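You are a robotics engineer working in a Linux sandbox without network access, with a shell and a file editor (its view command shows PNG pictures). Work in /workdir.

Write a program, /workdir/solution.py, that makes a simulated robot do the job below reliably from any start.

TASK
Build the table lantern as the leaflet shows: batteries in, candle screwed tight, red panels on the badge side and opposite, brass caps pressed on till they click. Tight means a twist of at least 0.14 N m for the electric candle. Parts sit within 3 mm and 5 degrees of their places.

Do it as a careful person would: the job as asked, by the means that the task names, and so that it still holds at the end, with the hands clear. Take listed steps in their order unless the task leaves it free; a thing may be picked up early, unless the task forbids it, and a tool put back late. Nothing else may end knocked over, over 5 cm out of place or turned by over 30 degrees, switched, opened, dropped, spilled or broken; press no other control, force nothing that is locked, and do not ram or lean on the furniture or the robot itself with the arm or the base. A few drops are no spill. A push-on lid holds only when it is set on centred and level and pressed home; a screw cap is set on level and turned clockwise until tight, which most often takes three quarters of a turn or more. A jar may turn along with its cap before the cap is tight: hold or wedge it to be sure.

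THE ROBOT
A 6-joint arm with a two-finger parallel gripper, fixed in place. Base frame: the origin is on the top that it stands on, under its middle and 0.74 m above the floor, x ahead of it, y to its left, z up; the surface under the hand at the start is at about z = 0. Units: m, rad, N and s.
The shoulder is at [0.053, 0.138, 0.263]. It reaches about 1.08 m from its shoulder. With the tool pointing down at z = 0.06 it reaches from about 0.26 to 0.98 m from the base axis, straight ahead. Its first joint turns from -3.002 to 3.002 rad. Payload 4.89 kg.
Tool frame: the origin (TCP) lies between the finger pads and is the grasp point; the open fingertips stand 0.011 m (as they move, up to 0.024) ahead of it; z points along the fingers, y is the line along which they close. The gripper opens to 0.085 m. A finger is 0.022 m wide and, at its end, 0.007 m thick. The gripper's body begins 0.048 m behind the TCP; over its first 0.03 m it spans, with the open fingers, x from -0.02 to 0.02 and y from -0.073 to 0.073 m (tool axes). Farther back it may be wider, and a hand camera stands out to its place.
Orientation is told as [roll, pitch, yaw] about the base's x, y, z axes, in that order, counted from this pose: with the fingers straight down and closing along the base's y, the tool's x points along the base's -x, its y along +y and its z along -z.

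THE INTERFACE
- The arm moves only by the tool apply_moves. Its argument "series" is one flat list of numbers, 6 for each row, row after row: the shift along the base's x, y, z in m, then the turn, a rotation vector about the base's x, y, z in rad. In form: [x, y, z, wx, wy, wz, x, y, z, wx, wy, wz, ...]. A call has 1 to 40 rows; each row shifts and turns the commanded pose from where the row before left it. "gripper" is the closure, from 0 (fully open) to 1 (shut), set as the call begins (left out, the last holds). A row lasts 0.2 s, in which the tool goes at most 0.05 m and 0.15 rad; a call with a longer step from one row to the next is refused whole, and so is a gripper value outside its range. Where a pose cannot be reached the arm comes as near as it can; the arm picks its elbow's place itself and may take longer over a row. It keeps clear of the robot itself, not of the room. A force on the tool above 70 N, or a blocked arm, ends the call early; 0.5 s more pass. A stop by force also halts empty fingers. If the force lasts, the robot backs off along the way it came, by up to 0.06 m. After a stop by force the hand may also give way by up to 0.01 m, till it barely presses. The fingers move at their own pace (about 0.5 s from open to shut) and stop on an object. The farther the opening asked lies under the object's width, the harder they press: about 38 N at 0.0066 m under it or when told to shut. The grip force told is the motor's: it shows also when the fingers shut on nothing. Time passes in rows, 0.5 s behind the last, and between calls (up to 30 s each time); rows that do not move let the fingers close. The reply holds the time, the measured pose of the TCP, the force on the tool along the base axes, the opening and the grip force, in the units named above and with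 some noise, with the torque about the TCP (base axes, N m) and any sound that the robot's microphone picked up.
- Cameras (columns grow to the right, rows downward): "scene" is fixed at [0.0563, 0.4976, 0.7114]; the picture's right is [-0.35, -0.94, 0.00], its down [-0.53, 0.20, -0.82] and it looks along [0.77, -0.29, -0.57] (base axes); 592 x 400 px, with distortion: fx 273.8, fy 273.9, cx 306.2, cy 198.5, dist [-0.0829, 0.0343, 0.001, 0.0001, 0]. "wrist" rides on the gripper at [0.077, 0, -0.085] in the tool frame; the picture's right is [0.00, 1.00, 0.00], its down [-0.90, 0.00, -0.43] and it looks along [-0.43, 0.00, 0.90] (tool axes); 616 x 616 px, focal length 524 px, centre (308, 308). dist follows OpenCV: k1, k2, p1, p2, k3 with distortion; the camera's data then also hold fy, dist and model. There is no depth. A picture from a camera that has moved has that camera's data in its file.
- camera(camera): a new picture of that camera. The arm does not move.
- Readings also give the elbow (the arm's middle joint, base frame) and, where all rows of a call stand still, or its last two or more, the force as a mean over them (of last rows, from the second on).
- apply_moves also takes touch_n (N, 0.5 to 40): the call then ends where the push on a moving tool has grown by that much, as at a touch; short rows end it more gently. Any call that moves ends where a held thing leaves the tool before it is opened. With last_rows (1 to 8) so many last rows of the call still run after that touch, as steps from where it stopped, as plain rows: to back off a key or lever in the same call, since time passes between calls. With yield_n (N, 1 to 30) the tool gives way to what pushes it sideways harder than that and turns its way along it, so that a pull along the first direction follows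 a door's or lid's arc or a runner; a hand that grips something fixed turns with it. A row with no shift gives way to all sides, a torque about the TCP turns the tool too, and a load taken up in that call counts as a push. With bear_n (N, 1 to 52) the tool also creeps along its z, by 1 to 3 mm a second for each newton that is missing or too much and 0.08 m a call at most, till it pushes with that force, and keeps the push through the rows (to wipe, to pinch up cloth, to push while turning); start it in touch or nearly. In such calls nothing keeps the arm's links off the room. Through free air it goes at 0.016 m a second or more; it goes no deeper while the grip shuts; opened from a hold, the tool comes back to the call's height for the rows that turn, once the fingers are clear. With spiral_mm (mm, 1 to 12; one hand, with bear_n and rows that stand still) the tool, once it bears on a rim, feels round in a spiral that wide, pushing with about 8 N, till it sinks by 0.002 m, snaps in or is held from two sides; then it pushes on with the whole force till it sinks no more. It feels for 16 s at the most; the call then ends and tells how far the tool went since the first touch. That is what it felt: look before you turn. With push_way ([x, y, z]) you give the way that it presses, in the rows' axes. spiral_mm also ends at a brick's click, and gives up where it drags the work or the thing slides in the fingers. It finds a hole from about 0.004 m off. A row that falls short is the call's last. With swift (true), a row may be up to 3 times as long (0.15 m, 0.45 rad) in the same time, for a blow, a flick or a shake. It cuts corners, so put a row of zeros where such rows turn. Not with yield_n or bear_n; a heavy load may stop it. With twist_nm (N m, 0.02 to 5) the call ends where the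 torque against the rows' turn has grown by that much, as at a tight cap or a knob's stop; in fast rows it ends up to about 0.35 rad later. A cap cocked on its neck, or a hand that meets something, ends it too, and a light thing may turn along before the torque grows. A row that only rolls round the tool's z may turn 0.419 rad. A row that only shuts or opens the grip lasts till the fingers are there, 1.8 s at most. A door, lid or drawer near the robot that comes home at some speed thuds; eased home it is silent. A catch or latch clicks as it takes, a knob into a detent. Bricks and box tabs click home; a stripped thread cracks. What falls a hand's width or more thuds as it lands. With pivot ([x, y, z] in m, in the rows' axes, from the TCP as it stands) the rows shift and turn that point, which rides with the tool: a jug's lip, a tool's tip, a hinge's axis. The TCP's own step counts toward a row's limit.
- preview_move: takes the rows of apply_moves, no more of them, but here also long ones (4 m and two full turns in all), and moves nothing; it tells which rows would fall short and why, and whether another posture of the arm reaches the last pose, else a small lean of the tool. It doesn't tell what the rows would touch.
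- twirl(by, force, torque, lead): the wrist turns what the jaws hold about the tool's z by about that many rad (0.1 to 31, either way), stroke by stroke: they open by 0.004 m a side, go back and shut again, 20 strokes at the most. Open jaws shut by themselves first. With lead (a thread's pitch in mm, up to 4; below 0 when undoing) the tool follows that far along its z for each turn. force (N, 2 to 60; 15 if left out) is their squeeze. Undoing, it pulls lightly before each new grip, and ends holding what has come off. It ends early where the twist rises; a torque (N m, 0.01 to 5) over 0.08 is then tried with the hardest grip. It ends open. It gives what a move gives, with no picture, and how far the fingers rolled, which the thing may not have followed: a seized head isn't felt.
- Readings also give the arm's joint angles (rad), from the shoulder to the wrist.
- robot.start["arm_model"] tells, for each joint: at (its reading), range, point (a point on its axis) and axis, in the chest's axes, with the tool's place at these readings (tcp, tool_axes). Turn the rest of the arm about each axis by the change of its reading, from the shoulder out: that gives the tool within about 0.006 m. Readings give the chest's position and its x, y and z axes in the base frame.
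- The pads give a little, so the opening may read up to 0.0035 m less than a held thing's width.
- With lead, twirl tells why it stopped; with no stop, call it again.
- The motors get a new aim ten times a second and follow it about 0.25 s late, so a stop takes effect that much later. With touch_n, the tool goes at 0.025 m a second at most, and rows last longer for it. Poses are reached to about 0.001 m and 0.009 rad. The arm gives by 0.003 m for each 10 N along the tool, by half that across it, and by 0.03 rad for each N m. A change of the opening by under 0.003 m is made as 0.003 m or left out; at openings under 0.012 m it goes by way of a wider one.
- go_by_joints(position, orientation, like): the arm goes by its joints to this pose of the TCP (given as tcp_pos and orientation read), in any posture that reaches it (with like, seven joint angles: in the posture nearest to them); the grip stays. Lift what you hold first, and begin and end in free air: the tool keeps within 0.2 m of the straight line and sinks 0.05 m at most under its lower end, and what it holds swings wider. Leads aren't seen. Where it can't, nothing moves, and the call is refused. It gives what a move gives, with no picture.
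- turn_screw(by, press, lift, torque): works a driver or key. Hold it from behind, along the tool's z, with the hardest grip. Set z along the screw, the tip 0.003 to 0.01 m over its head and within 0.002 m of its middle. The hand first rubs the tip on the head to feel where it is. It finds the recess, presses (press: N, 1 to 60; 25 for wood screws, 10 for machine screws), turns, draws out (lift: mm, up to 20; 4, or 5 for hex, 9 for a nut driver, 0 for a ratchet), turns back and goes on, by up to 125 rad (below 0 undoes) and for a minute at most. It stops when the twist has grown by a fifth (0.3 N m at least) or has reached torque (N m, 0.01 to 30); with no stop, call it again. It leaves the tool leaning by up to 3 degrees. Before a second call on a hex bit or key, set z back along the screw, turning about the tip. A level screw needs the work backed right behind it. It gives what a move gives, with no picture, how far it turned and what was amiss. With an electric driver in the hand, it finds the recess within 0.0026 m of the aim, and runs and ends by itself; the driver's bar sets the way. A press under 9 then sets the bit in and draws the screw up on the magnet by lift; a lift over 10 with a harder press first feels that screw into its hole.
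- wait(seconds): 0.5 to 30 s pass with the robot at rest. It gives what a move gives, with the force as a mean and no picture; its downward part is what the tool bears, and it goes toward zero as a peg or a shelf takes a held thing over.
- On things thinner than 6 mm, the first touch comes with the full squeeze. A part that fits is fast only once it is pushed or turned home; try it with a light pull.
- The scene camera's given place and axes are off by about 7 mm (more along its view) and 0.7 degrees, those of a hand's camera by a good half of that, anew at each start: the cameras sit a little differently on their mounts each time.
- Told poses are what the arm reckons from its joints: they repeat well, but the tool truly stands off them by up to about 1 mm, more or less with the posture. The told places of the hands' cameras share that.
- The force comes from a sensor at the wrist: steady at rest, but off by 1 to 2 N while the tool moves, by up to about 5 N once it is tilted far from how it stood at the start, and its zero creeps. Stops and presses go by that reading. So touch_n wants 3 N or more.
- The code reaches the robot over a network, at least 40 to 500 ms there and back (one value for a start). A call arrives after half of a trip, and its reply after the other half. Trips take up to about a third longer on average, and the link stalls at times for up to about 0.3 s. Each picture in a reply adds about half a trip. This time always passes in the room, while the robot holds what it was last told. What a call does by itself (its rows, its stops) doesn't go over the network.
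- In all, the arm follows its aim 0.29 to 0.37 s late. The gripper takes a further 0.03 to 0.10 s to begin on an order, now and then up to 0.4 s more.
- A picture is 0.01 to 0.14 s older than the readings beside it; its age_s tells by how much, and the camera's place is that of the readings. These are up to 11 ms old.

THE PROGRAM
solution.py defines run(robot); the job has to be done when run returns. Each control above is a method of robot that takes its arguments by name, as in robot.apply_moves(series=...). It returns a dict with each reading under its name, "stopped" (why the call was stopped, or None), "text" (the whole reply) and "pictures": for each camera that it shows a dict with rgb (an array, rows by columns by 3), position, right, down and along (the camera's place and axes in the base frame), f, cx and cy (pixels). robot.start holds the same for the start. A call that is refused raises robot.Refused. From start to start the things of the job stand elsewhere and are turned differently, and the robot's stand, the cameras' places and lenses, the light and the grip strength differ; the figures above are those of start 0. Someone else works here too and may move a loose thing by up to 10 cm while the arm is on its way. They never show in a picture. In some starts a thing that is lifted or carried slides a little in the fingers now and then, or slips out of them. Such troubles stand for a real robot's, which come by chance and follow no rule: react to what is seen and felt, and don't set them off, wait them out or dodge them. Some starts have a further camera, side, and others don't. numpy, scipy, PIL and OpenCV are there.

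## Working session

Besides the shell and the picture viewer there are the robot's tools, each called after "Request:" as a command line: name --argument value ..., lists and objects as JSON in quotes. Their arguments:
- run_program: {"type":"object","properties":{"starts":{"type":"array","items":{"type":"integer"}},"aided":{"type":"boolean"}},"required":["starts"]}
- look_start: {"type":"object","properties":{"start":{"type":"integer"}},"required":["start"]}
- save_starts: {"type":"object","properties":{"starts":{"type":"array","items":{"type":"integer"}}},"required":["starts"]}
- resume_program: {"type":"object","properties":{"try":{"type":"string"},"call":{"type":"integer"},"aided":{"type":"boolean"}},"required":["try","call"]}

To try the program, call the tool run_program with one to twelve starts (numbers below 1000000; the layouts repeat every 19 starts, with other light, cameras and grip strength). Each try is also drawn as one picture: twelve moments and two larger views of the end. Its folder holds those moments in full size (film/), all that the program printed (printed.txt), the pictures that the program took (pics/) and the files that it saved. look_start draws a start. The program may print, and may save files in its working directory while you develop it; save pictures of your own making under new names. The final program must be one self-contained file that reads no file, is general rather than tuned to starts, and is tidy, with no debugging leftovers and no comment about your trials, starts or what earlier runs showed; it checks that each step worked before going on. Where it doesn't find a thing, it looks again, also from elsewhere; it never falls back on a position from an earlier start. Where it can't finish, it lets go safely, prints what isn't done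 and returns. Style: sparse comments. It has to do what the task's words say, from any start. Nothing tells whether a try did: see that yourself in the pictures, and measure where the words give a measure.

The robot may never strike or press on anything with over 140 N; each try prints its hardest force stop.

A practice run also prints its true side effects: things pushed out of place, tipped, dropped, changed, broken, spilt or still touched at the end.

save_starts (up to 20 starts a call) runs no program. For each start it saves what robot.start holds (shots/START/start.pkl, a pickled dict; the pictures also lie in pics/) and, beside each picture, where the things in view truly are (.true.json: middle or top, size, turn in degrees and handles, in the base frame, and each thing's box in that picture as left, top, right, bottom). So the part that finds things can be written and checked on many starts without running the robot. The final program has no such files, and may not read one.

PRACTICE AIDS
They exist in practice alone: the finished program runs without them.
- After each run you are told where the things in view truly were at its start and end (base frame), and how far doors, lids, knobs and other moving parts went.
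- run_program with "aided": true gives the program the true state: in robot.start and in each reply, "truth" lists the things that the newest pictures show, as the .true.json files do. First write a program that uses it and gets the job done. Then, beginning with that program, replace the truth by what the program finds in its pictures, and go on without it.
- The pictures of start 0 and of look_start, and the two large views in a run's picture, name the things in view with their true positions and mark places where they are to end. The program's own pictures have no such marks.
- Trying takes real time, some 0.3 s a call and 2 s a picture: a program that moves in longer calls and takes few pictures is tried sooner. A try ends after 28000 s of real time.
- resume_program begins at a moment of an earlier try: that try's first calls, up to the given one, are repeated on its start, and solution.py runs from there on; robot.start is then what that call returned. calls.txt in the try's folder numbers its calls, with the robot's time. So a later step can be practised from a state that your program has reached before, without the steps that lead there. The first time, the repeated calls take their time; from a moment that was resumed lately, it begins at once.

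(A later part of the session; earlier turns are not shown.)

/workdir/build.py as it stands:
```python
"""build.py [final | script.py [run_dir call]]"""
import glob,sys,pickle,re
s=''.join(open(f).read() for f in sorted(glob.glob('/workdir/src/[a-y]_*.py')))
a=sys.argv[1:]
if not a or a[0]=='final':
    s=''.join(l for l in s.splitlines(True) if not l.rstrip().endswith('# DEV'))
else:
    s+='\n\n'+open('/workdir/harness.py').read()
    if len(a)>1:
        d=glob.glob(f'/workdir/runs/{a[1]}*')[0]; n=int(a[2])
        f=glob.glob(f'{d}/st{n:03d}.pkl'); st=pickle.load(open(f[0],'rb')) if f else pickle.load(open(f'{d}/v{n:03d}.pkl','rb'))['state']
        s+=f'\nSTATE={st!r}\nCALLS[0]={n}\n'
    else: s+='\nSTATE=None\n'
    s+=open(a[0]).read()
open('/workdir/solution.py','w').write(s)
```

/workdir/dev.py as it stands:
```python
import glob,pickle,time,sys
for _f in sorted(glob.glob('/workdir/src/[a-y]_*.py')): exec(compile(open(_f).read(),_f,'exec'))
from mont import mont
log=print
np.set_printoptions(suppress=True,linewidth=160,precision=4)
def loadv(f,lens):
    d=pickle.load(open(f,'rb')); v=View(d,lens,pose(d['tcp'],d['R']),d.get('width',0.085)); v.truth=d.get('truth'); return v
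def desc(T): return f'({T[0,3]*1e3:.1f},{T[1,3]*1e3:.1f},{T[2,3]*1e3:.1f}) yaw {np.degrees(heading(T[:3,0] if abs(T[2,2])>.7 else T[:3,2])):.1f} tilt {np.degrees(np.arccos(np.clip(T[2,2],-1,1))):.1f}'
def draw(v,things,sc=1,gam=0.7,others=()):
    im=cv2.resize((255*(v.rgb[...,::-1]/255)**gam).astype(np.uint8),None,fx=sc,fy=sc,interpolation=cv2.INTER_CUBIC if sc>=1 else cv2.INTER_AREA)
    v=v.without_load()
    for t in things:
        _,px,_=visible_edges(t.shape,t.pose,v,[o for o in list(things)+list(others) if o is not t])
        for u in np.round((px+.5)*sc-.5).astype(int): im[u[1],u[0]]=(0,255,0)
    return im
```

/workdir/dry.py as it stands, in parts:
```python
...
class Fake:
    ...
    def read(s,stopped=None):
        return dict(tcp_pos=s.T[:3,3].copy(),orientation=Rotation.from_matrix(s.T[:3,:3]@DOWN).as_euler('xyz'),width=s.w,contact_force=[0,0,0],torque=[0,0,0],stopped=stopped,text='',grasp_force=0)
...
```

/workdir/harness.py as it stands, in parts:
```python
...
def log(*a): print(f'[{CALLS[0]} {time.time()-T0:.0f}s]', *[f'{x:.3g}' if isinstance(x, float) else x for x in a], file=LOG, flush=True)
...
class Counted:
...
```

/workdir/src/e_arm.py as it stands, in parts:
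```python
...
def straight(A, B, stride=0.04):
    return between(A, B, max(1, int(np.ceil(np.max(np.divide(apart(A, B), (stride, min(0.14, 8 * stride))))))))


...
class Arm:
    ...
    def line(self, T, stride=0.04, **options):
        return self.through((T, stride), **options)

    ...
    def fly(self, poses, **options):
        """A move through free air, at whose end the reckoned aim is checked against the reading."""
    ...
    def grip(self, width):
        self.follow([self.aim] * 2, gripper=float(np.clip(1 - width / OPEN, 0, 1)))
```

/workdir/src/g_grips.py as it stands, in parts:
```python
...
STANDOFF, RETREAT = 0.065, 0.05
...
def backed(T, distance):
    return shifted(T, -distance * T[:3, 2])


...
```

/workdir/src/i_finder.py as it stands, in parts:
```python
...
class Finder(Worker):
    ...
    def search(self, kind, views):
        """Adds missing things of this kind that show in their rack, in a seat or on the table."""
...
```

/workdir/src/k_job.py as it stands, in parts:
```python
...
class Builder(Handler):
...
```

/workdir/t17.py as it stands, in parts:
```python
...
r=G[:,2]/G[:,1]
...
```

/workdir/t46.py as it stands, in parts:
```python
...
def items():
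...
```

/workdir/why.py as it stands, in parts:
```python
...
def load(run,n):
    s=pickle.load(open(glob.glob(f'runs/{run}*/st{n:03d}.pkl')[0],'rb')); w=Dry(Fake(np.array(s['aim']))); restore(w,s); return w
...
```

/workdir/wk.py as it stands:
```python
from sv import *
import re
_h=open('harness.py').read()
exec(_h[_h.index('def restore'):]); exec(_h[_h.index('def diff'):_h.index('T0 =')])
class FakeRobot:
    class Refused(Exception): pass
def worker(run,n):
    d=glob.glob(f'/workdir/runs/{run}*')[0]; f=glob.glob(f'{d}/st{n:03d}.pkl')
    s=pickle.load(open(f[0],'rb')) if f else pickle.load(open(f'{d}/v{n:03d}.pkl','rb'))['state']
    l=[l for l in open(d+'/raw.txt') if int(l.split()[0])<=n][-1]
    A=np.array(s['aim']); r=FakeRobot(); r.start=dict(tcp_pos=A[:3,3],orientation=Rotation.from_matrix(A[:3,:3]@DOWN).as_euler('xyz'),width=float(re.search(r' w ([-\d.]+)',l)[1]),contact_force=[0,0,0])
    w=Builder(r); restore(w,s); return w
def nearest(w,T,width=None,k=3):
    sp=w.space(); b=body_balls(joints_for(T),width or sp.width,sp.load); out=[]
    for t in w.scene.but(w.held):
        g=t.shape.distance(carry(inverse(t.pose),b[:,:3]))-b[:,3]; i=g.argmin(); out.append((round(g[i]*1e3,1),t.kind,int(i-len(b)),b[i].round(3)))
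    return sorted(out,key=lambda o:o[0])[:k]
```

```bash
cd /workdir && cat lg.sh; cat > rc.sh <<'EOF'
#!/bin/bash
# rc.sh RUN from to : compact log
awk -F'[][ ]' -v a=$2 -v b=$3 '/^\[/ && $2>=a && $2<=b' runs/$1*/log.txt | grep -v "  lantern\|  true \|    push\|  slots" | sed 's/ [0-9]*s\]/]/; s/ \[[-0-9. ]*\]$//' | cut -c1-130
EOF
chmod +x rc.sh; grep -n "INJECTED" runs/034_start120/log.txt; ./rc.sh 034_start120 50 280 | grep -v "hold\|lower\|PUT" | head -90
```

```text
#!/bin/bash
# lg.sh run [grep]
cat runs/$1*/log.txt | grep -vE "^  [a-z]" | sed -E 's/^\[([0-9]+) [0-9]+s\] */\1 /; s/ +/ /g; s/\[ /[/g; s/ \]/]/g; s/mm r/r/g; s/-0([,)])/0\1/g; s/np.float64//g' | grep -E "${2:-.}"
75:[95 402s] INJECTED post
103:[139 509s] INJECTED panel
131:[179 642s] INJECTED panel
170:[237 857s] INJECTED strip
[50]   hint cap (657.2,0.3,28.7) yaw -89.3 tilt 90.0 0.662 -> 0.664 ['(657.0,0.2,28.7) yaw -88.8 tilt 90.0']
[54]   hint cap (579.5,-422.8,28.7) yaw -88.8 tilt 90.0 0.631 -> 0.639 ['(579.4,-423.0,28.7) yaw -88.7 tilt 90.0']
[58]   hint cap (578.9,-248.8,28.7) yaw -128.2 tilt 90.0 0.611 -> 0.647 ['(579.3,-248.8,28.7) yaw -129.0 tilt 90.0']
[58] 
[58]   marks post 0
[58]   marks post 0
[58]   marks post 0
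[60]   marks post 1
[60]   marks panel 0
[60]   marks panel 0
[60]   marks panel 0
[60]   marks panel 0
[60] TAKE post (589.9,-197.4,24.5) yaw 89.6 tilt 0.1 0.00138
[63]   confirm d(0.4,-0.2,0.1)mm r(-1,1,3) 0.725 100
[65]   gripped 0.018 d(-0.1,-0.6,-0.6)mm r(-2,-2,2) [-0.7  0.2  1.3] 38.3
[73] TAKE post (589.8,-142.3,24.5) yaw 179.8 tilt 0.1 0.00144
[76]   confirm d(0.1,-0.0,0.0)mm r(-1,0,0) 0.84 98
[78]   gripped 0.018 d(-0.2,0.0,-1.0)mm r(1,-1,1) [0.  0.4 1. ] 39.4
[86] TAKE post (589.8,-87.7,24.5) yaw 89.5 tilt 0.1 0.00142
[89]   confirm d(0.4,-0.6,0.1)mm r(-1,1,4) 0.731 100
[91]   gripped 0.018 d(-0.3,0.1,-1.0)mm r(-2,1,1) [0.1 0.  1.1] 38.7
[95] INJECTED post
[95] SETBACK dropped
[95] SETBACK the post slipped out of the fingers
[100] search post ['(600.3,-107.5,46.0) yaw 79.4 tilt 0.1']
[104]   marks post 2
[104] TAKE post (600.3,-107.5,46.0) yaw 79.4 tilt 0.1 0.00048
[107]   confirm d(-0.2,-0.2,0.1)mm r(-0,0,22) 0.812 153
[109]   gripped 0.018 d(0.2,0.4,-0.4)mm r(-3,-2,-1) [-0.1 -0.2  1.1] 38.4
[117] TAKE post (589.8,-32.5,24.6) yaw -0.4 tilt 0.1 0.000747
[120]   confirm d(0.2,-0.2,0.1)mm r(-0,0,2) 0.813 100
[122]   gripped 0.018 d(0.2,0.3,-0.1)mm r(-4,-1,-2) [0.1 0.4 0.8] 39.1
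[130] TAKE panel (630.3,-712.6,23.7) yaw 180.0 tilt 2.6 0.838
[133]   confirm d(0.1,-0.2,-0.0)mm r(-3,-1,1) 0.93 120
[135]   gripped 0.0049 d(-0.1,1.0,-0.1)mm r(2,5,-2) [0.  0.1 1. ] 35.9
[139] INJECTED panel
[139] SETBACK dropped
[139] SETBACK the panel slipped out of the fingers
[144] search panel ['(748.8,-330.6,55.5) yaw -161.9 tilt 12.1']
[144]   marks panel 0
[144] TAKE panel (630.6,-659.1,23.6) yaw -179.9 tilt 1.8 0.0321
[147]   confirm d(1.1,-1.6,0.1)mm r(-16,1,1) 0.808 120
[149]   gripped 0.0049 d(-0.5,0.7,-0.3)mm r(1,-1,2) [0.9 0.5 0.2] 36.3
[157] TAKE panel (630.3,-602.4,23.7) yaw -180.0 tilt 2.7 0.0477
[160]   confirm d(0.3,-0.2,0.0)mm r(-1,1,2) 0.871 120
[162]   gripped 0.0049 d(-0.4,0.7,-0.1)mm r(-1,1,3) [0.  0.  1.2] 36.4
[170] TAKE panel (630.2,-547.7,23.9) yaw -180.0 tilt 2.8 0.15
[173]   confirm d(0.2,-0.2,-0.1)mm r(-3,1,-0) 0.853 120
[175]   gripped 0.0049 d(0.0,0.4,-0.1)mm r(2,-1,-0) [ 0.1 -0.1  0.4] 35.7
[179] INJECTED panel
[179] SETBACK dropped
[179] SETBACK the panel slipped out of the fingers
[184] search panel ['(585.5,-500.2,20.3) yaw 64.0 tilt 69.7']
[184]   marks panel 0
[184] TAKE panel (748.8,-330.6,55.5) yaw -161.9 tilt 12.1 0.209
[187]   confirm d(0.7,-0.1,0.1)mm r(4,0,4) 0.957 53
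[189]   gripped 0.0049 d(0.4,0.4,-0.9)mm r(4,4,2) [-0.2 -0.5  0.8] 35.9
[197] SLIDE leaflet (476.1,-343.5,19.7) yaw 99.6 tilt 0.0 (465.7,-41.0,19.7) yaw 78.9 tilt 0.0
[201]   gripped 0.0029 d(-0.9,-0.3,-0.0)mm r(0,2,1) [-0.2 -2.5  1. ] 34.1
[204]   slid (463.8,-44.4,19.7) yaw 78.8 tilt 0.0
[210]   seen d(0.4,0.7,0.0)mm r(0,0,-6) 0.542 190
[210] TAKE panel (585.5,-500.2,20.3) yaw 64.0 tilt 69.7 3.89
[213]   confirm d(1.3,0.3,-0.3)mm r(-5,-3,-5) 0.882 179
[215]   gripped 0.0148 d(-1.3,2.3,-2.0)mm r(-23,-4,-5) [-1.9  0.1  7.3] 38.3
[216] DOWN (450.0,-510.0,19.7) yaw 30.0 tilt 0.0
[218]   down d(-0.9,-0.2,-4.4)mm r(6,-0,1)
[220] TAKE panel (450.0,-510.0,19.7) yaw 30.0 tilt 0.0 0
[223]   confirm d(1.5,2.5,0.4)mm r(29,-16,6) 0.338 137
[223] SETBACK the panel is not where it was
[228] search panel ['(446.9,-505.7,22.1) yaw 120.4 tilt 89.7']
[228]   marks panel 0
[228] SETBACK no panel can be reached
[228] SETBACK no panel can be reached
[228] SETBACK no panel can be reached
[228] SETBACK no panel can be reached
[228] GIVE UP panel
[228] TAKE strip (795.1,-548.3,23.7) yaw -179.9 tilt 1.7 1.32
[231]   confirm d(0.3,0.1,-0.0)mm r(-0,-0,0) 0.965 90
[233]   gripped 0.0052 d(-0.7,0.4,0.2)mm r(4,1,3) [-0.5  2.7  1.4] 36
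[237] INJECTED strip
[237] SETBACK dropped
[237] SETBACK the strip slipped out of the fingers
[242] search strip ['(790.0,-394.2,166.7) yaw 68.2 tilt 0.0']
[246] PRESS strip 0 -6.97
[246]   pressed False -6.97
[247] SETBACK the strip is not home
[252] search strip ['(848.4,-345.9,21.4) yaw -32.8 tilt 87.8']
[252] SLIDE leaflet (463.2,-43.8,19.7) yaw 78.4 tilt 0.0 (487.4,-324.4,19.7) yaw 105.9 tilt 0.0
[256]   gripped 0.0032 d(-0.4,0.6,-0.1)mm r(2,-2,-1) [-1.6 -1.3  2.3] 34.3
[259]   slid (482.4,-325.4,19.7) yaw 106.5 tilt 0.0
```

```bash
cd /workdir && cat > rec.sh <<'EOF'
#!/bin/bash
# only lines that concern recovery
python3 - "$@" <<'PY'
import sys,re,glob
L=open(glob.glob(f'/workdir/runs/{sys.argv[1]}*')[0]+'/log.txt').read().split('\n')
a=int(sys.argv[2]) if sys.argv[2:] else 0; b=int(sys.argv[3]) if sys.argv[3:] else 9999
show=False; last=None; started=False
for l in L:
    m=re.match(r'\[(\d+) \d+s\] *(.*)',l)
    if not m: 
        if 'Error' in l or 'File' in l: print(l)
        continue
    n,t=int(m[1]),m[2]
    if t.startswith(('INJECTED','SETBACK')): show=started=True
    if t.startswith('TAKE'):
        z=float(re.search(r',([-\d.]+)\)',t)[1]); tilt=float(re.search(r'tilt ([\d.]+)',t)[1]); k=t.split()[1]
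        show=started and not (k in('post','panel','strip') and tilt<6 and (23<z<25.6 or 3<z<5.6))
    if show and a<=n<=b and not t.startswith(('lantern','true','push','slots','SETBACK dropped','seen','slid','twist')) and 'slipped out' not in t and t!=last:
        last=t; t=re.sub(r' \[[-\d. ]{22,}\]$','',t); t=re.sub(r'(\d\d)\.\d',r'\1',t); t=re.sub(r' +',' ',t).replace('mm r','r')
        print(n,t[:110])
PY
EOF
chmod +x rec.sh; ./rec.sh 034_start121 0 470
```

```text
128 INJECTED post
133 search post ['(663,-195,28) yaw -125 tilt 89']
145 SETBACK the sides of a post are not to be seen
150 search post ['(662,-196,30) yaw -125 tilt 90']
150 marks post 0
150 TAKE post (662,-196,30) yaw -125 tilt 90 2.46
153 confirm d(0.2,0.4,0.4)r(3,1,12) 0.645 119
155 gripped 0.0181 d(0.1,0.7,-1.0)r(1,1,1) [0.4 1.1 2.2] 32
156 DOWN (610,170,19) yaw 0.0 tilt 0.0
158 down d(0.1,-0.3,1.5)r(2,4,3) [-1.9 0.9 -1.4]
160 TAKE post (610,170,19) yaw 0.0 tilt 0.0 0
163 confirm d(1.0,-1.1,-0.4)r(2,-2,29) 0.657 113
165 gripped 0.0181 d(0.1,-0.6,-0.9)r(-2,4,1) [0. 0.5 0.2] 31
166 PUT 6
169 hold d(-0.0,-0.1,0.0)r(2,4,-0) 0.711 74
170 lower d(0.6,0.2,7.0)r(1,2,-2) [-0.5 0.2 -0.3]
171 lower d(0.7,0.3,-0.6)r(0,2,-2) [-0.3 0.5 1. ]
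223 INJECTED panel
228 search panel ['(616,-497,32) yaw 1.1 tilt 11']
228 marks panel 0
228 TAKE panel (616,-497,32) yaw 1.1 tilt 11 0.101
231 confirm d(0.6,0.3,-0.0)r(6,-1,-1) 0.777 120
233 gripped 0.0048 d(0.8,0.2,-0.6)r(-2,-2,2) [-0.9 0. 0.1] 28
234 PUT 10
238 hold d(0.2,0.4,-0.1)r(1,8,0) 0.556 118
239 lower d(1.9,0.1,136)r(2,-5,-1) [-0.5 0.4 0.2]
240 lower d(1.3,1.1,0.1)r(4,-3,0) [-0.1 0.4 1.5]
252 INJECTED strip
257 search strip []
259 search strip ['(693,-575,39) yaw 180 tilt 6.7']
281 INJECTED strip
286 search strip ['(822,-378,24) yaw -22 tilt 93']
286 TAKE strip (693,-575,39) yaw 180 tilt 6.7 0.0178
289 confirm d(-0.1,-0.0,0.3)r(-12,-2,4) 0.742 114
291 gripped 0.0048 d(0.9,-0.1,-0.3)r(-3,-1,-3) [-0.6 -0.2 -0.2] 29
292 PUT 12
296 hold d(0.1,0.2,-0.2)r(0,-0,0) 0.666 111
297 lower d(-0.6,-0.9,23)r(4,-3,1) [-0.5 0.2 0.4]
298 lower d(-0.4,-1.2,0.4)r(4,-3,1) [-0.6 0. 0.7]
300 SLIDE leaflet (462,-367,19) yaw 92 tilt 0.0 (463,-397,19) yaw 112 tilt 0.0
304 gripped 0.0028 d(-0.2,-0.6,0.8)r(-0,2,-0) [0. 1.7 0.8] 27
324 SETBACK no strip can be reached
324 GIVE UP strip
324 SLIDE leaflet (463,-398,19) yaw 112 tilt 0.0 (462,-367,19) yaw 92 tilt 0.0
328 gripped 0.0028 d(-0.1,-0.4,-1.0)r(2,-4,-0) [-0.5 0.8 1.2] 27
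335 TAKE frame (773,50,19) yaw 77 tilt 0.0 0
338 confirm d(-0.4,-0.2,0.0)r(0,0,2) 0.788 226
340 gripped 0.014 d(0.2,0.1,-0.8)r(0,-4,3) [-0.6 0.3 0.7] 31
341 PUT 15
344 hold d(0.4,0.5,0.0)r(-1,-3,0) 0.738 161
345 lower d(0.3,0.2,8.3)r(3,-5,-0) [-0.5 0.3 -0.8]
346 lower d(0.3,-0.0,-0.4)r(1,-3,-0) [-0.6 0.5 0.8]
374 hint cap (423,-124,28) yaw 147 tilt 90 0.426 -> 0.473 []
374 search cap []
374 SETBACK a cap is not to be found
400 hint cap (417,-119,19) yaw -0.0 tilt 0.0 0.492 -> 0.488 []
404 hint cap (586,-37,45) yaw -0.0 tilt 0.0 0.39 -> 0.205 []
404 search cap []
404 SETBACK a cap is not to be found
430 hint cap (411,-125,28) yaw 52 tilt 90 0.372 -> 0.48 []
434 hint cap (833,-170,35) yaw -0.0 tilt 0.0 0.353 -> 0.206 []
438 hint cap (586,17,45) yaw 0.0 tilt 0.0 0.35 -> 0.192 []
442 hint cap (833,-129,35) yaw 0.0 tilt 0.0 0.325 -> 0.229 []
442 search cap []
442 SETBACK a cap is not to be found
468 hint cap (423,-124,28) yaw 146 tilt 90 0.415 -> 0.488 []
```

```bash
cd /workdir && ./rec.sh 034_start122; echo; ./rec.sh 034_start125
```

```text
110 INJECTED post
115 search post ['(677,-284,75) yaw 93 tilt 0.4']
119 marks post 2
119 TAKE post (677,-284,75) yaw 93 tilt 0.4 0.00479
122 confirm d(-0.8,1.0,-0.0)r(8,5,-5) 0.68 106
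124 gripped 0.018 d(0.1,-0.1,-0.5)r(-4,3,-3) [-0.5 0. -0.8] 32
125 PUT 4
128 hold d(0.4,-0.1,0.2)r(4,-4,-0) 0.748 72
129 lower d(-0.0,0.1,6.9)r(-0,3,-4) [ 0. 0.1 -1. ]
130 lower d(0.1,0.1,-0.2)r(1,3,-4) [-0.3 -0.7 0.6]
141 INJECTED post
146 search post ['(580,-58,55) yaw 175 tilt 98']
152 marks post 3
165 TAKE post (580,-58,55) yaw 175 tilt 98 4.39
169 confirm d(0.8,0.6,1.4)r(1,2,-3) 0.859 129
171 gripped 0.0253 d(-0.2,-0.5,0.2)r(0,6,-5) [-1.7 -1.2 -1.7] 32
172 DOWN (450,30,20) yaw 0.0 tilt 0.0
175 down d(0.5,-0.1,1.7)r(0,-5,-4) [1.6 1.3 1.9]
177 TAKE post (450,30,20) yaw 0.0 tilt 0.0 0
180 confirm d(-0.0,0.1,-0.1)r(-0,-4,-22) 0.767 113
182 gripped 0.018 d(0.1,0.3,-1.1)r(-2,4,1) [-0.5 -0.1 0.1] 33
183 PUT 6
186 TRUE [ 0. 0.5 -2.7] tilt 0
186 hold d(0.1,0.1,0.0)r(-1,3,-0) 0.658 72
186 SLID d(-0.3,0.1,2.7)r(-0,11,-0) 0.772 75
187 lower d(-0.6,0.5,6.3)r(3,4,2) [ 0.5 -0.1 -0.4]
188 lower d(-0.6,0.4,-0.5)r(3,5,2) [0.2 0. 0.1]
212 INJECTED panel
217 search panel ['(744,-667,44) yaw -104 tilt 97']
217 marks panel 0
239 INJECTED panel
244 search panel []
246 search panel ['(691,-409,73) yaw 40 tilt 89']
246 marks panel 0
246 TAKE panel (691,-409,73) yaw 40 tilt 89 1.91
250 confirm d(-0.4,-0.7,-0.1)r(-2,5,-5) 0.878 129
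252 gripped 0.0047 d(-0.3,0.4,-0.1)r(2,-3,1) [-0.7 -1.4 -0.7] 30
253 DOWN (470,50,20) yaw 180 tilt 0.0
255 down d(-0.2,1.0,0.2)r(5,1,2) [0.7 0.4 2.3]
257 TAKE panel (470,50,20) yaw 180 tilt 0.0 0
260 confirm d(-1.6,3.2,0.0)r(20,3,8) 0.363 137
260 SETBACK the panel is not where it was
265 search panel ['(470,44,22) yaw -89 tilt 89']
265 marks panel 0
265 SLIDE leaflet (512,-421,20) yaw 84 tilt 0.0 (521,-332,20) yaw 91 tilt 0.0
269 gripped 0.0027 d(0.1,-0.3,1.2)r(2,5,1) [-1.1 -0.9 -1.6] 28
276 TAKE panel (744,-667,44) yaw -104 tilt 97 3.99
279 confirm d(1.3,-1.7,0.0)r(-8,-3,4) 0.803 175
281 gripped 0.0095 d(-0.5,0.0,-0.8)r(9,1,2) [-1.5 -1.8 0.6] 32
282 DOWN (370,130,20) yaw -150 tilt 0.0
285 down d(-0.9,0.4,0.1)r(3,-5,3) [-0.1 0.1 0.6]
287 TAKE panel (370,130,20) yaw -150 tilt 0.0 0.0852
290 confirm d(2.7,4.1,0.0)r(21,-7,7) 0.227 137
290 SETBACK the panel is not where it was
295 search panel ['(372,121,22) yaw -55 tilt 86']
295 marks panel 0
295 SETBACK no panel can be reached
295 GIVE UP panel
317 search panel ['(372,121,20) yaw -55 tilt 85']
317 marks panel 0
317 SETBACK no panel can be reached
317 GIVE UP panel
326 INJECTED strip
326 SLIDE leaflet (520,-332,20) yaw 90 tilt 0.0 (512,-421,20) yaw 84 tilt 0.0
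330 gripped 0.0027 d(-0.5,-0.1,-0.1)r(-1,1,-2) [-1.4 -0.5 -1.2] 28
338 END 894 157

83 INJECTED post
88 search post ['(725,-312,54) yaw 104 tilt 0.1']
88 marks post 0
88 TAKE post (725,-312,54) yaw 104 tilt 0.1 0.000571
91 confirm d(-0.4,-0.1,0.1)r(1,4,6) 0.708 106
93 gripped 0.0179 d(0.2,-0.4,-0.5)r(-6,-1,-1) [-0.5 -0.4 1. ] 41
94 PUT 6
97 hold d(-0.1,-0.0,-0.1)r(1,-4,0) 0.695 78
98 lower d(-0.3,0.2,7.0)r(3,2,3) [-0.5 -0.1 0. ]
99 lower d(-0.1,-0.0,0.0)r(1,2,3) [-0.7 -0.2 1. ]
136 INJECTED post
141 search post ['(595,-199,28) yaw -122 tilt 89']
153 SETBACK the sides of a post are not to be seen
158 search post ['(595,-198,28) yaw -122 tilt 89']
170 SETBACK the sides of a post are not to be seen
175 search post ['(594,-200,29) yaw -122 tilt 90']
187 SETBACK the sides of a post are not to be seen
192 search post ['(595,-198,28) yaw -122 tilt 89']
204 SETBACK the sides of a post are not to be seen
204 END 470 95
```

```bash
cd /workdir && cat raw.sh; ./raw.sh 034_start122 253 260;  ./raw.sh 034_start122 284 290; ./rec.sh 034_start123 0 400 | grep -A6 DOWN; ./rec.sh 034_start124
```

```text
#!/bin/bash
# raw.sh run from to
awk -v a=$2 -v b=$3 '$1>=a && $1<=b' runs/$1*/raw.txt | sed -E "s/joints allow a turn about the tool's z of: \[[^]]*\]//; s/ +/ /g; s/\[ /[/g; s/the force on the tool changed by as much as was asked; the commanded pose now lies on the row's line, as far along as the tool got/TOUCH/g; s/, /,/g; s/ None \|/|/; s/0\. 0\. 0\. *\]/]/; s/^([0-9]+) apply/\1/" | awk -F'|' '{ if (length($2)>12 && index($1, substr($2,3,30))>0) print $1; else print $0 }'
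253 6 [0. 0. 30. ] {} t 675.6 [743.7 -353.6 164.4] [0.164,-0.004,-2.445] F [-0.4,-0.4,-1.9] M [0.01,-0.11,0.01] w 0.0047 29.8| 
254 40 [-212.16 403.3 -38.18 22.14 1807.27 2456.76] {} t 685.1 [532.1 49.5 126.7] [-0.663,1.564,-0.663] F [0.9,0.4,0.9] M [-0.09,-0.19,0.18] w 0.0047 30.4| 
255 15 [-0.06 0.1 -34.11 0.83 0.56 0. ] {'touch_n': 4} t 688.5 [532. 49.5 96.4] [-0.992,1.565,-0.99] F [0.7,0.4,2.3] M [-0.08,-0.19,0.17] w 0.0047 29.9 stopped in row 14: TOUCH 
256 2 [0. 0. 0. ] {'gripper': 0.8505882352941176} t 689.9 [532. 49.5 96.4] [-0.955,1.565,-0.953] F [0.5,0.8,0.9] M [-0.08,-0.16,0.21] w 0.0127 0.0| mean force: [0.7,0.68,0.93] 
257 4 [50.19 -0.4 0.24 -4.73 -0.83 1.99] {} t 691.5 [581.2 49.9 96.8] [-0.953,1.565,-0.953] F [0.7,0.6,0.2] M [-0.11,-0.08,0.19] w 0.0127 0.0| 
258 2 [0. 0. 0. ] {'gripper': 0.7529411764705882} t 693.0 [581.2 49.9 96.7] [-1.01,1.566,-1.009] F [0.0,0.4,0.2] M [-0.11,-0.1,0.16] w 0.0208 0.0| mean force: [0.1,0.68,0.27] 
259 20 [-111.87 0.35 104.82 -43.06 -1567.06 -33.71] {} t 697.9 [470. 50.3 201.4] [0.0,0.0,-0.004] F [0.5,-0.1,-1.1] M [0.04,0.06,0.0] w 0.0208 0.0| mean force: [0.44,-0.51,-1.02] 
284 8 [-2.88 0.21 -100.47 -453.73 792.62 128.02] {} t 766.8 [430.5 165.3 124.9] [-1.515,1.569,-0.988] F [-0.5,-0.7,0.1] M [-0.08,-0.05,0.01] w 0.0053 30.5| 
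285 14 [-0.03 -0.04 -33.9 0.06 0.13 -0.23] {'touch_n': 4} t 769.9 [431.1 165.3 95.7] [-2.705,1.564,-2.178] F [-0.1,0.1,0.6] M [-0.11,0.04,0.07] w 0.0053 29.9 stopped in row 12: TOUCH 
286 2 [0. 0. 0. ] {'gripper': 0.8470588235294118} t 771.2 [431. 165.3 95.6] [-2.7,1.564,-2.173] F [-0.5,0.4,-0.3] M [-0.09,0.04,0.13] w 0.0127 0.0| mean force: [-0.44,0.33,-0.08] 
287 4 [44.22 25.81 -0.44 -4.99 2.82 3.4 ] {} t 772.8 [474.7 191.2 95.4] [-2.688,1.564,-2.162] F [-0.4,-1.1,-0.6] M [-0.14,0.04,-0.06] w 0.0127 0.1| 
288 2 [0. 0. 0. ] {'gripper': 0.7529411764705882} t 774.2 [474.7 191.2 95.4] [-2.704,1.562,-2.176] F [-0.6,-1.0,-0.2] M [-0.11,-0.01,-0.05] w 0.0208 0.1| mean force: [-0.53,-0.93,-0.34] 
289 31 [-104.25 -60.49 106.22 -1187.53 -2139.48 -2086.21] {} t 781.2 [370.1 130.6 201.7] [0.0,0.0,-2.624] F [-0.4,-0.8,-0.7] M [0.17,-0.04,0.0] w 0.0208 0.1| mean force: [0.05,-0.62,-0.65] 
87 INJECTED post
92 search post ['(681,-403,34) yaw 99 tilt 0.0']
96 PRESS post 0 -0.101
96 pressed True -0.101
132 INJECTED post
137 search post ['(550,-10,45) yaw -7.0 tilt 0.1']
143 marks post 3
143 TAKE post (550,-10,45) yaw -7.0 tilt 0.1 0.000433
146 confirm d(0.9,0.2,0.1)r(1,-5,-5) 0.754 108
148 gripped 0.018 d(-0.4,0.1,-1.1)r(-3,1,-3) [0.7 0.1 0.6] 29
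149 PUT 5
152 hold d(-0.1,0.6,0.1)r(1,3,1) 0.721 81
153 lower d(0.2,0.2,5.9)r(-0,0,-3) [ 0.5 0.4 -0.5]
154 lower d(0.4,-0.2,-0.5)r(-1,0,-3) [0.2 0.3 0.5]
165 INJECTED panel
170 search panel ['(579,-663,24) yaw 179 tilt 4.4']
182 SETBACK the sides of a panel are not to be seen
187 search panel []
212 search panel ['(520,-314,50) yaw -99 tilt 95']
212 marks panel 0
221 INJECTED panel
226 search panel []
251 SETBACK a panel is not to be found
273 search panel []
273 SETBACK a panel is not to be found
273 GIVE UP panel
295 search panel ['(526,-438,53) yaw 124 tilt 97']
295 marks panel 0
322 SETBACK the panel is not home
327 PRESS panel 0 4.48
331 pressed False 4.57
332 SETBACK the panel is not home
337 PRESS panel 0 4.17
341 pressed False 4.05
342 SETBACK the panel is not home
347 PRESS panel 0 3.75
351 pressed False 3.47
352 SETBACK the panel is not home
357 PRESS panel 0 3.17
361 pressed False 3.32
362 SETBACK the panel is not home
362 GIVE UP panel
367 PRESS panel 0 -0.291
367 pressed True -0.291
371 SETBACK no room for the fingers at the panel
378 SETBACK stopped in row 1: the held thing left the tool; the commanded pose is now the measured one
383 search panel ['(579,-499,24) yaw -179 tilt 6.5']
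383 marks panel 0
383 TAKE panel (579,-499,24) yaw -179 tilt 6.5 1.15
386 confirm d(0.3,0.0,-0.2)r(-1,0,-1) 0.863 72
388 gripped 0.0048 d(0.5,0.3,-0.3)r(-2,1,-0) [1.3 0.2 0. ] 26
389 PUT 10
392 hold d(-0.1,-0.3,-0.0)r(-0,6,0) 0.784 41
393 lower d(0.5,0.0,134)r(-4,-0,-1) [ 1. -0.1 0. ]
394 lower d(0.0,0.2,0.3)r(-4,-1,-1) [ 0.8 -0.4 0.8]
425 INJECTED strip
430 search strip []
455 SETBACK a strip is not to be found
477 search strip []
477 SETBACK a strip is not to be found
499 search strip []
499 SETBACK a strip is not to be found
521 search strip []
521 SETBACK a strip is not to be found
521 GIVE UP strip
521 Traceback (most recent call last):
  File "solution.py", line 2581, in run
  File "solution.py", line 2459, in build
  File "solution.py", line 2575, in attempt
521 END 1.15e+03 280
```

```bash
cd /workdir && ls runs/034_start122/st25*; cat > e4.py <<'EOF'
def run(robot):
    w = Builder(Counted(robot)); arm = w.arm; r = arm.robot
    def tr(tag):
        r.camera(camera='scene'); t = r.truth; t = t['things'] if isinstance(t, dict) else t
        print(tag, [(x['centre'], x.get('tilt')) for x in t if 'panel' in x['name'] and 'centre' in x and x['centre'][1] > -.1])
    tr('held'); arm.grip(0.013); tr('open'); r.wait(seconds=2); tr('wait')
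    for k in range(3):
        arm.line(backed(arm.aim, 0.01), 0.002); tr('back')
EOF
python3 build.py e4.py
```

```text
runs/034_start122/st257.pkl
```

Request:
resume_program --try "034_start122" --call 255 --aided true

```text
start 122: the program ran to its end; ended at 699 s after 11 calls; force stops 0; side effects: none; picture: runs/035_start122/film.png
truly, at the start (base frame, m): lantern base middle [0.683, -0.299, 0.048], turned 142.0 degrees; lantern battery middle [0.844, -0.232, 0.045], turned -56.0 degrees; lantern battery middle [0.881, -0.187, 0.045], turned 140.0 degrees; grooved post middle [0.59, -0.148, 0.122], turned 90.0 degrees; grooved post middle [0.59, -0.092, 0.122], turned 180.0 degrees; grooved post middle [0.59, -0.038, 0.122], turned 90.0 degrees; grooved post middle [0.59, 0.017, 0.122], turned 0.0 degrees; red paper panel middle [0.63, -0.665, 0.08], turned 180.0 degrees; lattice strip middle [0.795, -0.663, 0.043], turned 180.0 degrees; blue paper panel middle [0.63, -0.61, 0.08], turned -180.0 degrees; lattice strip middle [0.795, -0.608, 0.043], turned 180.0 degrees; red paper panel middle [0.63, -0.555, 0.08], turned 180.0 degrees; lattice strip middle [0.795, -0.553, 0.043], turned 180.0 degrees; blue paper panel middle [0.63, -0.495, 0.08], turned -180.0 degrees; lattice strip middle [0.795, -0.498, 0.043], turned 180.0 degrees; lantern top frame middle [0.744, 0.11, 0.045], turned -12.0 degrees
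truly, at the end (base frame, m): lantern base middle [0.683, -0.299, 0.048], turned 142.0 degrees; grooved post middle [0.764, -0.289, 0.131], turned 142.0 degrees; grooved post middle [0.673, -0.217, 0.131], turned -128.0 degrees; grooved post middle [0.693, -0.381, 0.131], turned 52.0 degrees; grooved post middle [0.601, -0.309, 0.131], turned -39.0 degrees; red paper panel middle [0.718, -0.253, 0.111], turned -38.0 degrees; lattice strip middle [0.795, -0.66, 0.042], turned -180.0 degrees; blue paper panel middle [0.732, -0.72, 0.035], turned 166.0 degrees; lattice strip middle [0.795, -0.608, 0.043], turned 180.0 degrees; red paper panel middle [0.647, -0.345, 0.111], turned -38.0 degrees; lattice strip middle [0.795, -0.553, 0.043], turned 180.0 degrees; blue paper panel middle [0.47, 0.05, 0.076], turned 0.0 degrees; lattice strip middle [0.795, -0.498, 0.043], turned 180.0 degrees; lantern top frame middle [0.744, 0.11, 0.045], turned -12.0 degrees; electric candle middle [0.76, -0.121, 0.044], turned 39.0 degrees; corner cap middle [0.608, 0.172, 0.029], turned 155.0 degrees
held [([0.47, 0.05, 0.076], 0)]
open [([0.47, 0.049, 0.076], 0)]
wait [([0.47, 0.05, 0.076], 1)]
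back [([0.47, 0.05, 0.076], 1)]
back [([0.47, 0.05, 0.076], 1)]
back [([0.47, 0.05, 0.076], 1)]
```

```bash
cd /workdir && cat > e4.py <<'EOF'
def run(robot):
    w = Builder(Counted(robot)); arm = w.arm; r = arm.robot
    def tr(tag):
        r.camera(camera='scene'); t = r.truth; t = t['things'] if isinstance(t, dict) else t
        print(tag, [(x['centre'], x.get('tilt')) for x in t if 'panel' in x['name'] and 'centre' in x and x['centre'][1] > -.1])
    arm.grip(0.0127); tr('open'); arm.fly(straight(arm.aim, backed(arm.tool, RETREAT), 0.02)); tr('back')
    for k in range(8):
        r.wait(seconds=1.5); tr('wait')
EOF
python3 build.py e4.py
```

```text
(no output)
```

Request:
resume_program --try "034_start122" --call 255 --aided true

```text
start 122: the program ran to its end; ended at 710 s after 20 calls; force stops 0; side effects: none; picture: runs/036_start122/film.png
truly, at the start (base frame, m): lantern base middle [0.683, -0.299, 0.048], turned 142.0 degrees; lantern battery middle [0.844, -0.232, 0.045], turned -56.0 degrees; lantern battery middle [0.881, -0.187, 0.045], turned 140.0 degrees; grooved post middle [0.59, -0.148, 0.122], turned 90.0 degrees; grooved post middle [0.59, -0.092, 0.122], turned 180.0 degrees; grooved post middle [0.59, -0.038, 0.122], turned 90.0 degrees; grooved post middle [0.59, 0.017, 0.122], turned 0.0 degrees; red paper panel middle [0.63, -0.665, 0.08], turned 180.0 degrees; lattice strip middle [0.795, -0.663, 0.043], turned 180.0 degrees; blue paper panel middle [0.63, -0.61, 0.08], turned -180.0 degrees; lattice strip middle [0.795, -0.608, 0.043], turned 180.0 degrees; red paper panel middle [0.63, -0.555, 0.08], turned 180.0 degrees; lattice strip middle [0.795, -0.553, 0.043], turned 180.0 degrees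; blue paper panel middle [0.63, -0.495, 0.08], turned -180.0 degrees; lattice strip middle [0.795, -0.498, 0.043], turned 180.0 degrees; lantern top frame middle [0.744, 0.11, 0.045], turned -12.0 degrees
truly, at the end (base frame, m): lantern base middle [0.683, -0.299, 0.048], turned 142.0 degrees; grooved post middle [0.764, -0.289, 0.131], turned 142.0 degrees; grooved post middle [0.673, -0.217, 0.131], turned -128.0 degrees; grooved post middle [0.693, -0.381, 0.131], turned 52.0 degrees; grooved post middle [0.601, -0.309, 0.131], turned -39.0 degrees; red paper panel middle [0.718, -0.253, 0.111], turned -38.0 degrees; lattice strip middle [0.795, -0.66, 0.042], turned -180.0 degrees; blue paper panel middle [0.732, -0.72, 0.035], turned 166.0 degrees; lattice strip middle [0.795, -0.608, 0.043], turned 180.0 degrees; red paper panel middle [0.647, -0.345, 0.111], turned -38.0 degrees; lattice strip middle [0.795, -0.553, 0.043], turned 180.0 degrees; blue paper panel middle [0.471, -0.012, 0.023], turned 0.0 degrees; lattice strip middle [0.795, -0.498, 0.043], turned 180.0 degrees; lantern top frame middle [0.744, 0.11, 0.045], turned -12.0 degrees; electric candle middle [0.76, -0.121, 0.044], turned 39.0 degrees; corner cap middle [0.608, 0.172, 0.029], turned 155.0 degrees
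open [([0.47, 0.047, 0.076], 2)]
back [([0.471, -0.012, 0.023], 90)]
wait [([0.471, -0.012, 0.023], 90)]
wait [([0.471, -0.012, 0.023], 90)]
wait [([0.471, -0.012, 0.023], 90)]
wait [([0.471, -0.012, 0.023], 90)]
wait [([0.471, -0.012, 0.023], 90)]
wait [([0.471, -0.012, 0.023], 90)]
wait [([0.471, -0.012, 0.023], 90)]
wait [([0.471, -0.012, 0.023], 90)]
```

```bash
cd /workdir && grep "hint cap" runs/034_start121/log.txt | head -8 | cut -c1-120; cat sv.py; ls runs/034_start121/v37*; python3 - <<'EOF'
import pickle
t=pickle.load(open('/workdir/runs/034_start121/v374.pkl','rb'))['truth']
t=t['things'] if isinstance(t,dict) else t
print([x for x in t if 'cap' in x['name']])
EOF
python3 sv.py 034_start121 372 374 372:308,308,120 374:308,308,120
```

```text
[50 287s]   hint cap (705.0,-105.6,28.4) yaw -90.3 tilt 90.0 0.511 -> 0.578 ['(694.1,-68.9,28.4) yaw -157.1 tilt 90.0']
[54 295s]   hint cap (863.3,-69.8,28.4) yaw -48.2 tilt 90.0 0.494 -> 0.519 ['(863.4,-69.1,28.4) yaw -50.9 tilt 90.0']
[58 306s]   hint cap (423.3,-124.5,28.4) yaw 147.1 tilt 90.0 0.401 -> 0.497 ['(863.4,-69.1,28.4) yaw -50.9 tilt 90.0']
[62 315s]   hint cap (834.1,-129.8,35.4) yaw -0.0 tilt 0.0 0.323 -> 0.323 ['(863.4,-69.1,28.4) yaw -50.9 tilt 90.0']
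[374 1231s]   hint cap (423.2,-124.2,28.4) yaw 147.9 tilt 90.0 0.426 -> 0.473 []
[400 1276s]   hint cap (417.4,-119.8,19.4) yaw -0.0 tilt 0.0 0.492 -> 0.488 []
[404 1283s]   hint cap (586.9,-37.8,45.4) yaw -0.0 tilt 0.0 0.39 -> 0.205 []
[430 1326s]   hint cap (411.4,-125.8,28.4) yaw 52.2 tilt 90.0 0.372 -> 0.48 []
"""sv.py run call[:x0,y0,size] ... [-o overlay]"""
from dev import *
def loadview(run,n,lens=None):
    d=pickle.load(open(glob.glob(f'/workdir/runs/{run}*/v{int(n):03d}.pkl')[0],'rb')); s=d['state']
    if lens is None: lens=Lens(); lens.error=np.array(s['err']); lens.cast=np.array(s['cast'],np.float32)
    T=d['told']; v=View(dict(rgb=cv2.imdecode(d['jpg'],1),position=T[:3,3],right=T[:3,0],down=T[:3,1],along=T[:3,2],f=d['f'],cx=d['mid'][0]+.5,cy=d['mid'][1]+.5),lens,d['tool'],d['width'])
    v.things=[]; v.truth=d['truth']; v.state=s
    for k,x in enumerate(s['things']):
        t=Thing(x['kind'],None); t.__dict__.update({a:np.array(b) if isinstance(b,list) else b for a,b in x.items()}); v.things.append(t)
        if k==s['held']: t.pose=v.tool@np.array(s['hold']); v.held=t; v.load=[copy.copy(t)]
    return v
if __name__=='__main__':
    a=[x for x in sys.argv[2:] if x[0]!='-']; ims=[]; run=sys.argv[1]
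    S=616 if len(a)<=2 else 420 if len(a)<=6 else 320
    for x in a:
        if '/' in x: run,x=x.split('/')
        n,_,c=x.partition(':'); v=loadview(run,n)
        x0,y0,sz=map(int,c.split(',')) if c else (0,0,616); sc=S/sz
        im=draw(v,v.things if '-o' in sys.argv else [],sc)[int(y0*sc):int(y0*sc)+S,int(x0*sc):int(x0*sc)+S]
        im=cv2.resize(im,(S,S)); cv2.putText(im,n,(4,16),0,.6,(0,255,255),2); ims.append(im)
    mont(ims,'v/a.png',min(len(ims),2 if len(a)==4 else 3 if len(a)<=6 else 4),1)
runs/034_start121/v370.pkl
runs/034_start121/v372.pkl
runs/034_start121/v374.pkl
runs/034_start121/v378.pkl
[]
```

View /workdir/v/a.png

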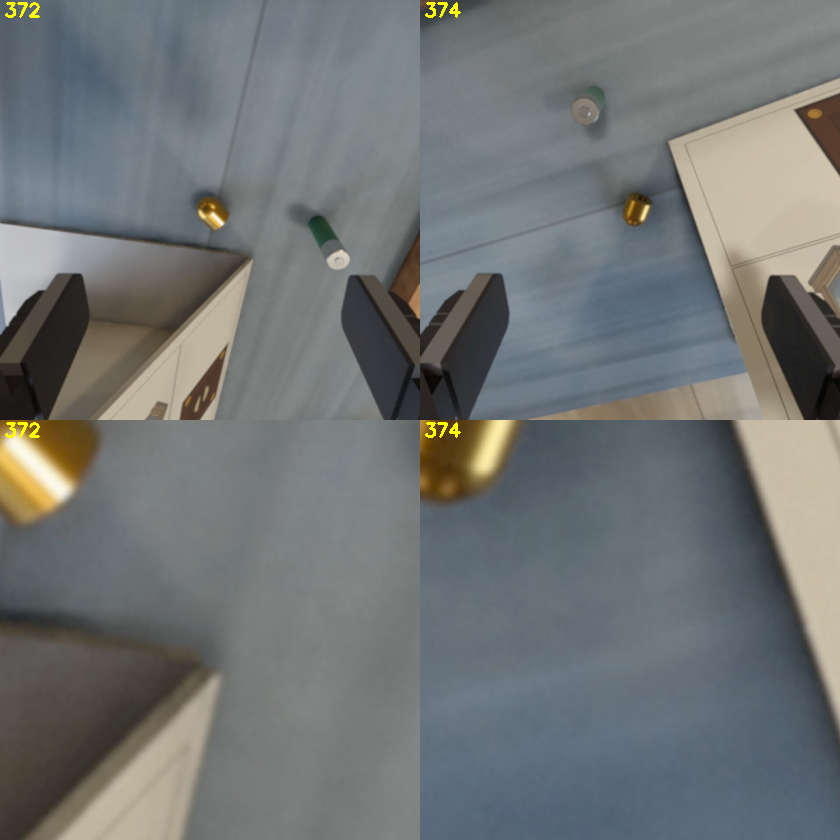

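```bash
cd /workdir && sed -n '/^def tint_at/,/^def fit/p' src/c_vision.py; python3 - <<'EOF'
import glob,re,collections,numpy as np
S=collections.defaultdict(list);C=collections.defaultdict(list)
for d in sorted(glob.glob('/workdir/runs/02[4-9]*')+glob.glob('/workdir/runs/03*')):
    try: L=open(d+'/log.txt').read().split('\n')
    except: continue
    for l in L:
        m=re.search(r'hint (\w+) .*-> ([\d.]+)',l)
        if m: S[m[1]].append(float(m[2]))
        m=re.search(r'TAKE (\w+)',l)
        if m: k=m[1]
        m=re.search(r'(confirm|hold|lantern) d.*\) ([\d.]+) (\d+)',l)
        if m: C[m[1],k if m[1]!='lantern' else ''].append(float(m[2]))
b=np.arange(.2,1.01,.05); print(b.round(2))
for k,v in sorted([*S.items(),*C.items()],key=str): print(k,np.histogram(np.clip(v,.2,1),b)[0])
EOF
```

```text
def tint_at(points, views, things):
    """The tints of all these points, from every view that shows them."""
    return np.concatenate([sample(v.tints, v.project(points))[v.sees(points, things)] for v in views])


def nearby_edges(view, pixels, normals, reach):
    """Offsets and weights of the picture's edges along each normal."""
    steps = np.arange(-reach - 1, reach + 2)
    line = pixels[:, None] + normals[:, None] * steps[:, None]
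    gx, gy = (sample(g, line) for g in view.slopes)
    nx, ny = normals[:, 0, None, None], normals[:, 1, None, None]
    across, along = np.linalg.norm(gx * nx + gy * ny, axis=2), np.linalg.norm(gx * ny - gy * nx, axis=2)
    a, b, c = across[:, :-2], across[:, 1:-1], across[:, 2:]
    contrast = b / (sample(view.smooth, line)[:, 1:-1].mean(2) + 30)
    peak = (b >= a) & (b > c) & (b > 1.6 * along[:, 1:-1]) & (contrast > 0.025)
    offsets = steps[1:-1] + np.where(peak, 0.5 * (a - c) / np.minimum(a - 2 * b + c, -1e-6), 0)
    return offsets, peak * contrast ** 2 / (contrast ** 2 + 0.06 ** 2)


class Fit:
    """A pose, the share of its edge points that the pictures bear out, and how far that is beyond chance."""

    def __init__(self, place, score, count):
        self.pose, self.score, self.count = place, score, count
        self.support = (score - CHANCE) * np.sqrt(count)


def fit(shape, T, views, spread, things=(), pivot=None, reach=0.004, lens=None):
[0.2  0.25 0.3  0.35 0.4  0.45 0.5  0.55 0.6  0.65 0.7  0.75 0.8  0.85
 0.9  0.95 1.  ]
battery [ 0  0  0  0  0  0  1  1  5 10  8  4  0  0  0  0]
candle [ 0  0  0  0  0  0  0  0  0  1  4 11  1  0  0  0]
cap [ 5  0  2  0  0  6  4 14 18 14  5  0  0  0  0  0]
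('confirm', 'battery') [ 0  0  0  0  0  0  1  5  7  8 11 11  1  0  0  0]
('confirm', 'candle') [0 0 0 0 0 0 0 6 9 5 2 0 1 0 0 0]
('confirm', 'cap') [ 2  1  0  1  0  1  2  5 17 21 28 19  3  0  0  0]
('confirm', 'frame') [ 0  0  0  0  0  0  0  0  0  3  3 11  6  2  0  0]
('confirm', 'panel') [ 2  0  1  2  0  2  0  1  0  1  6 23 25 30 12  3]
('confirm', 'post') [ 0  0  0  0  0  0  0  0  8 28 40 27 22  1  0  0]
('confirm', 'strip') [ 1  0  0  0  1  0  1  1  2  1  4  1  9 18 31 11]
('hold', 'battery') [ 0  0  0  1  1  1  3  5 11 17  4  2  0  0  0  0]
('hold', 'candle') [ 0  0  0  0  1  6 12  9  4  0  1  1  0  2  6  0]
('hold', 'cap') [ 0  0  0  0  0  1  3  6 11 14  8  4  5  0 11 33]
('hold', 'frame') [0 0 0 0 0 0 0 0 0 3 5 1 3 2 0 0]
('hold', 'panel') [ 0  0  0  0  0  0  1  2  7  6 11 10 17 15  4  0]
('hold', 'post') [ 0  0  0  0  0  0  2  4  5 17 44 41  6  0  0  0]
('hold', 'strip') [ 0  0  0  0  0  0  0  0  3  9  9 11 17 11  2  0]
('lantern', '') [ 13   0   0   2   3  22  52  41  57  78 107  93 107 137  80  10]
```

```bash
cd /workdir && cat wk.py | tail -12; cat t47.py; ls runs/034_start120/st2[5-9]* runs/034_start121/st3[0-2]*; ./rec.sh 034_start123 | grep -v "hold\|lower\|PUT\|marks" | tail -42
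```

```text
    class Refused(Exception): pass
def worker(run,n):
    d=glob.glob(f'/workdir/runs/{run}*')[0]; f=glob.glob(f'{d}/st{n:03d}.pkl')
    s=pickle.load(open(f[0],'rb')) if f else pickle.load(open(f'{d}/v{n:03d}.pkl','rb'))['state']
    l=[l for l in open(d+'/raw.txt') if int(l.split()[0])<=n][-1]
    A=np.array(s['aim']); r=FakeRobot(); r.start=dict(tcp_pos=A[:3,3],orientation=Rotation.from_matrix(A[:3,:3]@DOWN).as_euler('xyz'),width=float(re.search(r' w ([-\d.]+)',l)[1]),contact_force=[0,0,0])
    w=Builder(r); restore(w,s); return w
def nearest(w,T,width=None,k=3):
    sp=w.space(); b=body_balls(joints_for(T),width or sp.width,sp.load); out=[]
    for t in w.scene.but(w.held):
        g=t.shape.distance(carry(inverse(t.pose),b[:,:3]))-b[:,3]; i=g.argmin(); out.append((round(g[i]*1e3,1),t.kind,int(i-len(b)),b[i].round(3)))
    return sorted(out,key=lambda o:o[0])[:k]
from t46 import *
for k,run,w,x in items():
    pl=w.planner(x); res=[]; noik=0
    for g in pl.grips+pl.rough:
        T=x.pose@g.tool
        if T[2,2]>min((x.pose@g.settled)[2,2]+1e-6,-.2): continue
        q=joints_for(T); b=None if q is None else body_balls(q,g.width+.009,NO_LOAD)
        if b is None: noik+=1; continue
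        gs=[(t.kind if t is not x else 'self',t.shape.distance(carry(inverse(t.pose),b[:,:3]))-b[:,3]) for t in w.scene.things]+[('floor',b[:,2]-b[:,3]-w.scene.z)]
        n,gg=min(gs,key=lambda a:a[1].min()); i=gg.argmin(); loc=(carry(inverse(T),b[i,:3])*1e3).round().astype(int)
        res.append((gg.min(),f'{gg.min()*1e3:.1f} {n} w{g.width*1e3:.0f} s{g.skew} {loc.tolist()}'))
    print(k,x.kind,att(x),'noik',noik,'|',' | '.join(r[1] for r in sorted(res)[::-1][:6:2]))
runs/034_start120/st252.pkl
runs/034_start120/st265.pkl
runs/034_start120/st271.pkl
runs/034_start120/st279.pkl
runs/034_start121/st300.pkl
runs/034_start121/st311.pkl
runs/034_start121/st317.pkl
runs/034_start121/st324.pkl
159 search panel []
184 SETBACK a panel is not to be found
206 search panel []
206 SETBACK a panel is not to be found
228 search panel []
228 SETBACK a panel is not to be found
250 search panel []
250 SETBACK a panel is not to be found
250 GIVE UP panel
272 INJECTED panel
277 search panel ['(651,-525,62) yaw -22 tilt 89']
280 SETBACK the panel is not where it was
285 search panel ['(579,-495,23) yaw -179 tilt 6.3']
285 TAKE panel (579,-495,23) yaw -179 tilt 6.3 0.111
288 confirm d(-0.1,-0.2,0.1)r(1,-0,-1) 0.889 120
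290 gripped 0.0048 d(-0.4,0.4,-0.0)r(3,4,0) [0.3 0.9 2.3] 35
294 INJECTED panel
299 search panel []
324 SETBACK a panel is not to be found
346 search panel []
346 SETBACK a panel is not to be found
346 GIVE UP panel
368 search panel []
368 SETBACK a panel is not to be found
390 search panel []
390 SETBACK a panel is not to be found
412 search panel []
412 SETBACK a panel is not to be found
434 search panel []
434 SETBACK a panel is not to be found
456 search panel []
456 SETBACK a panel is not to be found
456 GIVE UP panel
459 SETBACK the strip is not where it was
464 search strip ['(744,-606,23) yaw -180 tilt 10']
467 SETBACK the strip is not where it was
472 search strip []
497 SETBACK a strip is not to be found
519 search strip []
519 SETBACK a strip is not to be found
541 search strip ['(639,-420,166) yaw -25 tilt 0.0']
542 END 1.38e+03 416
```

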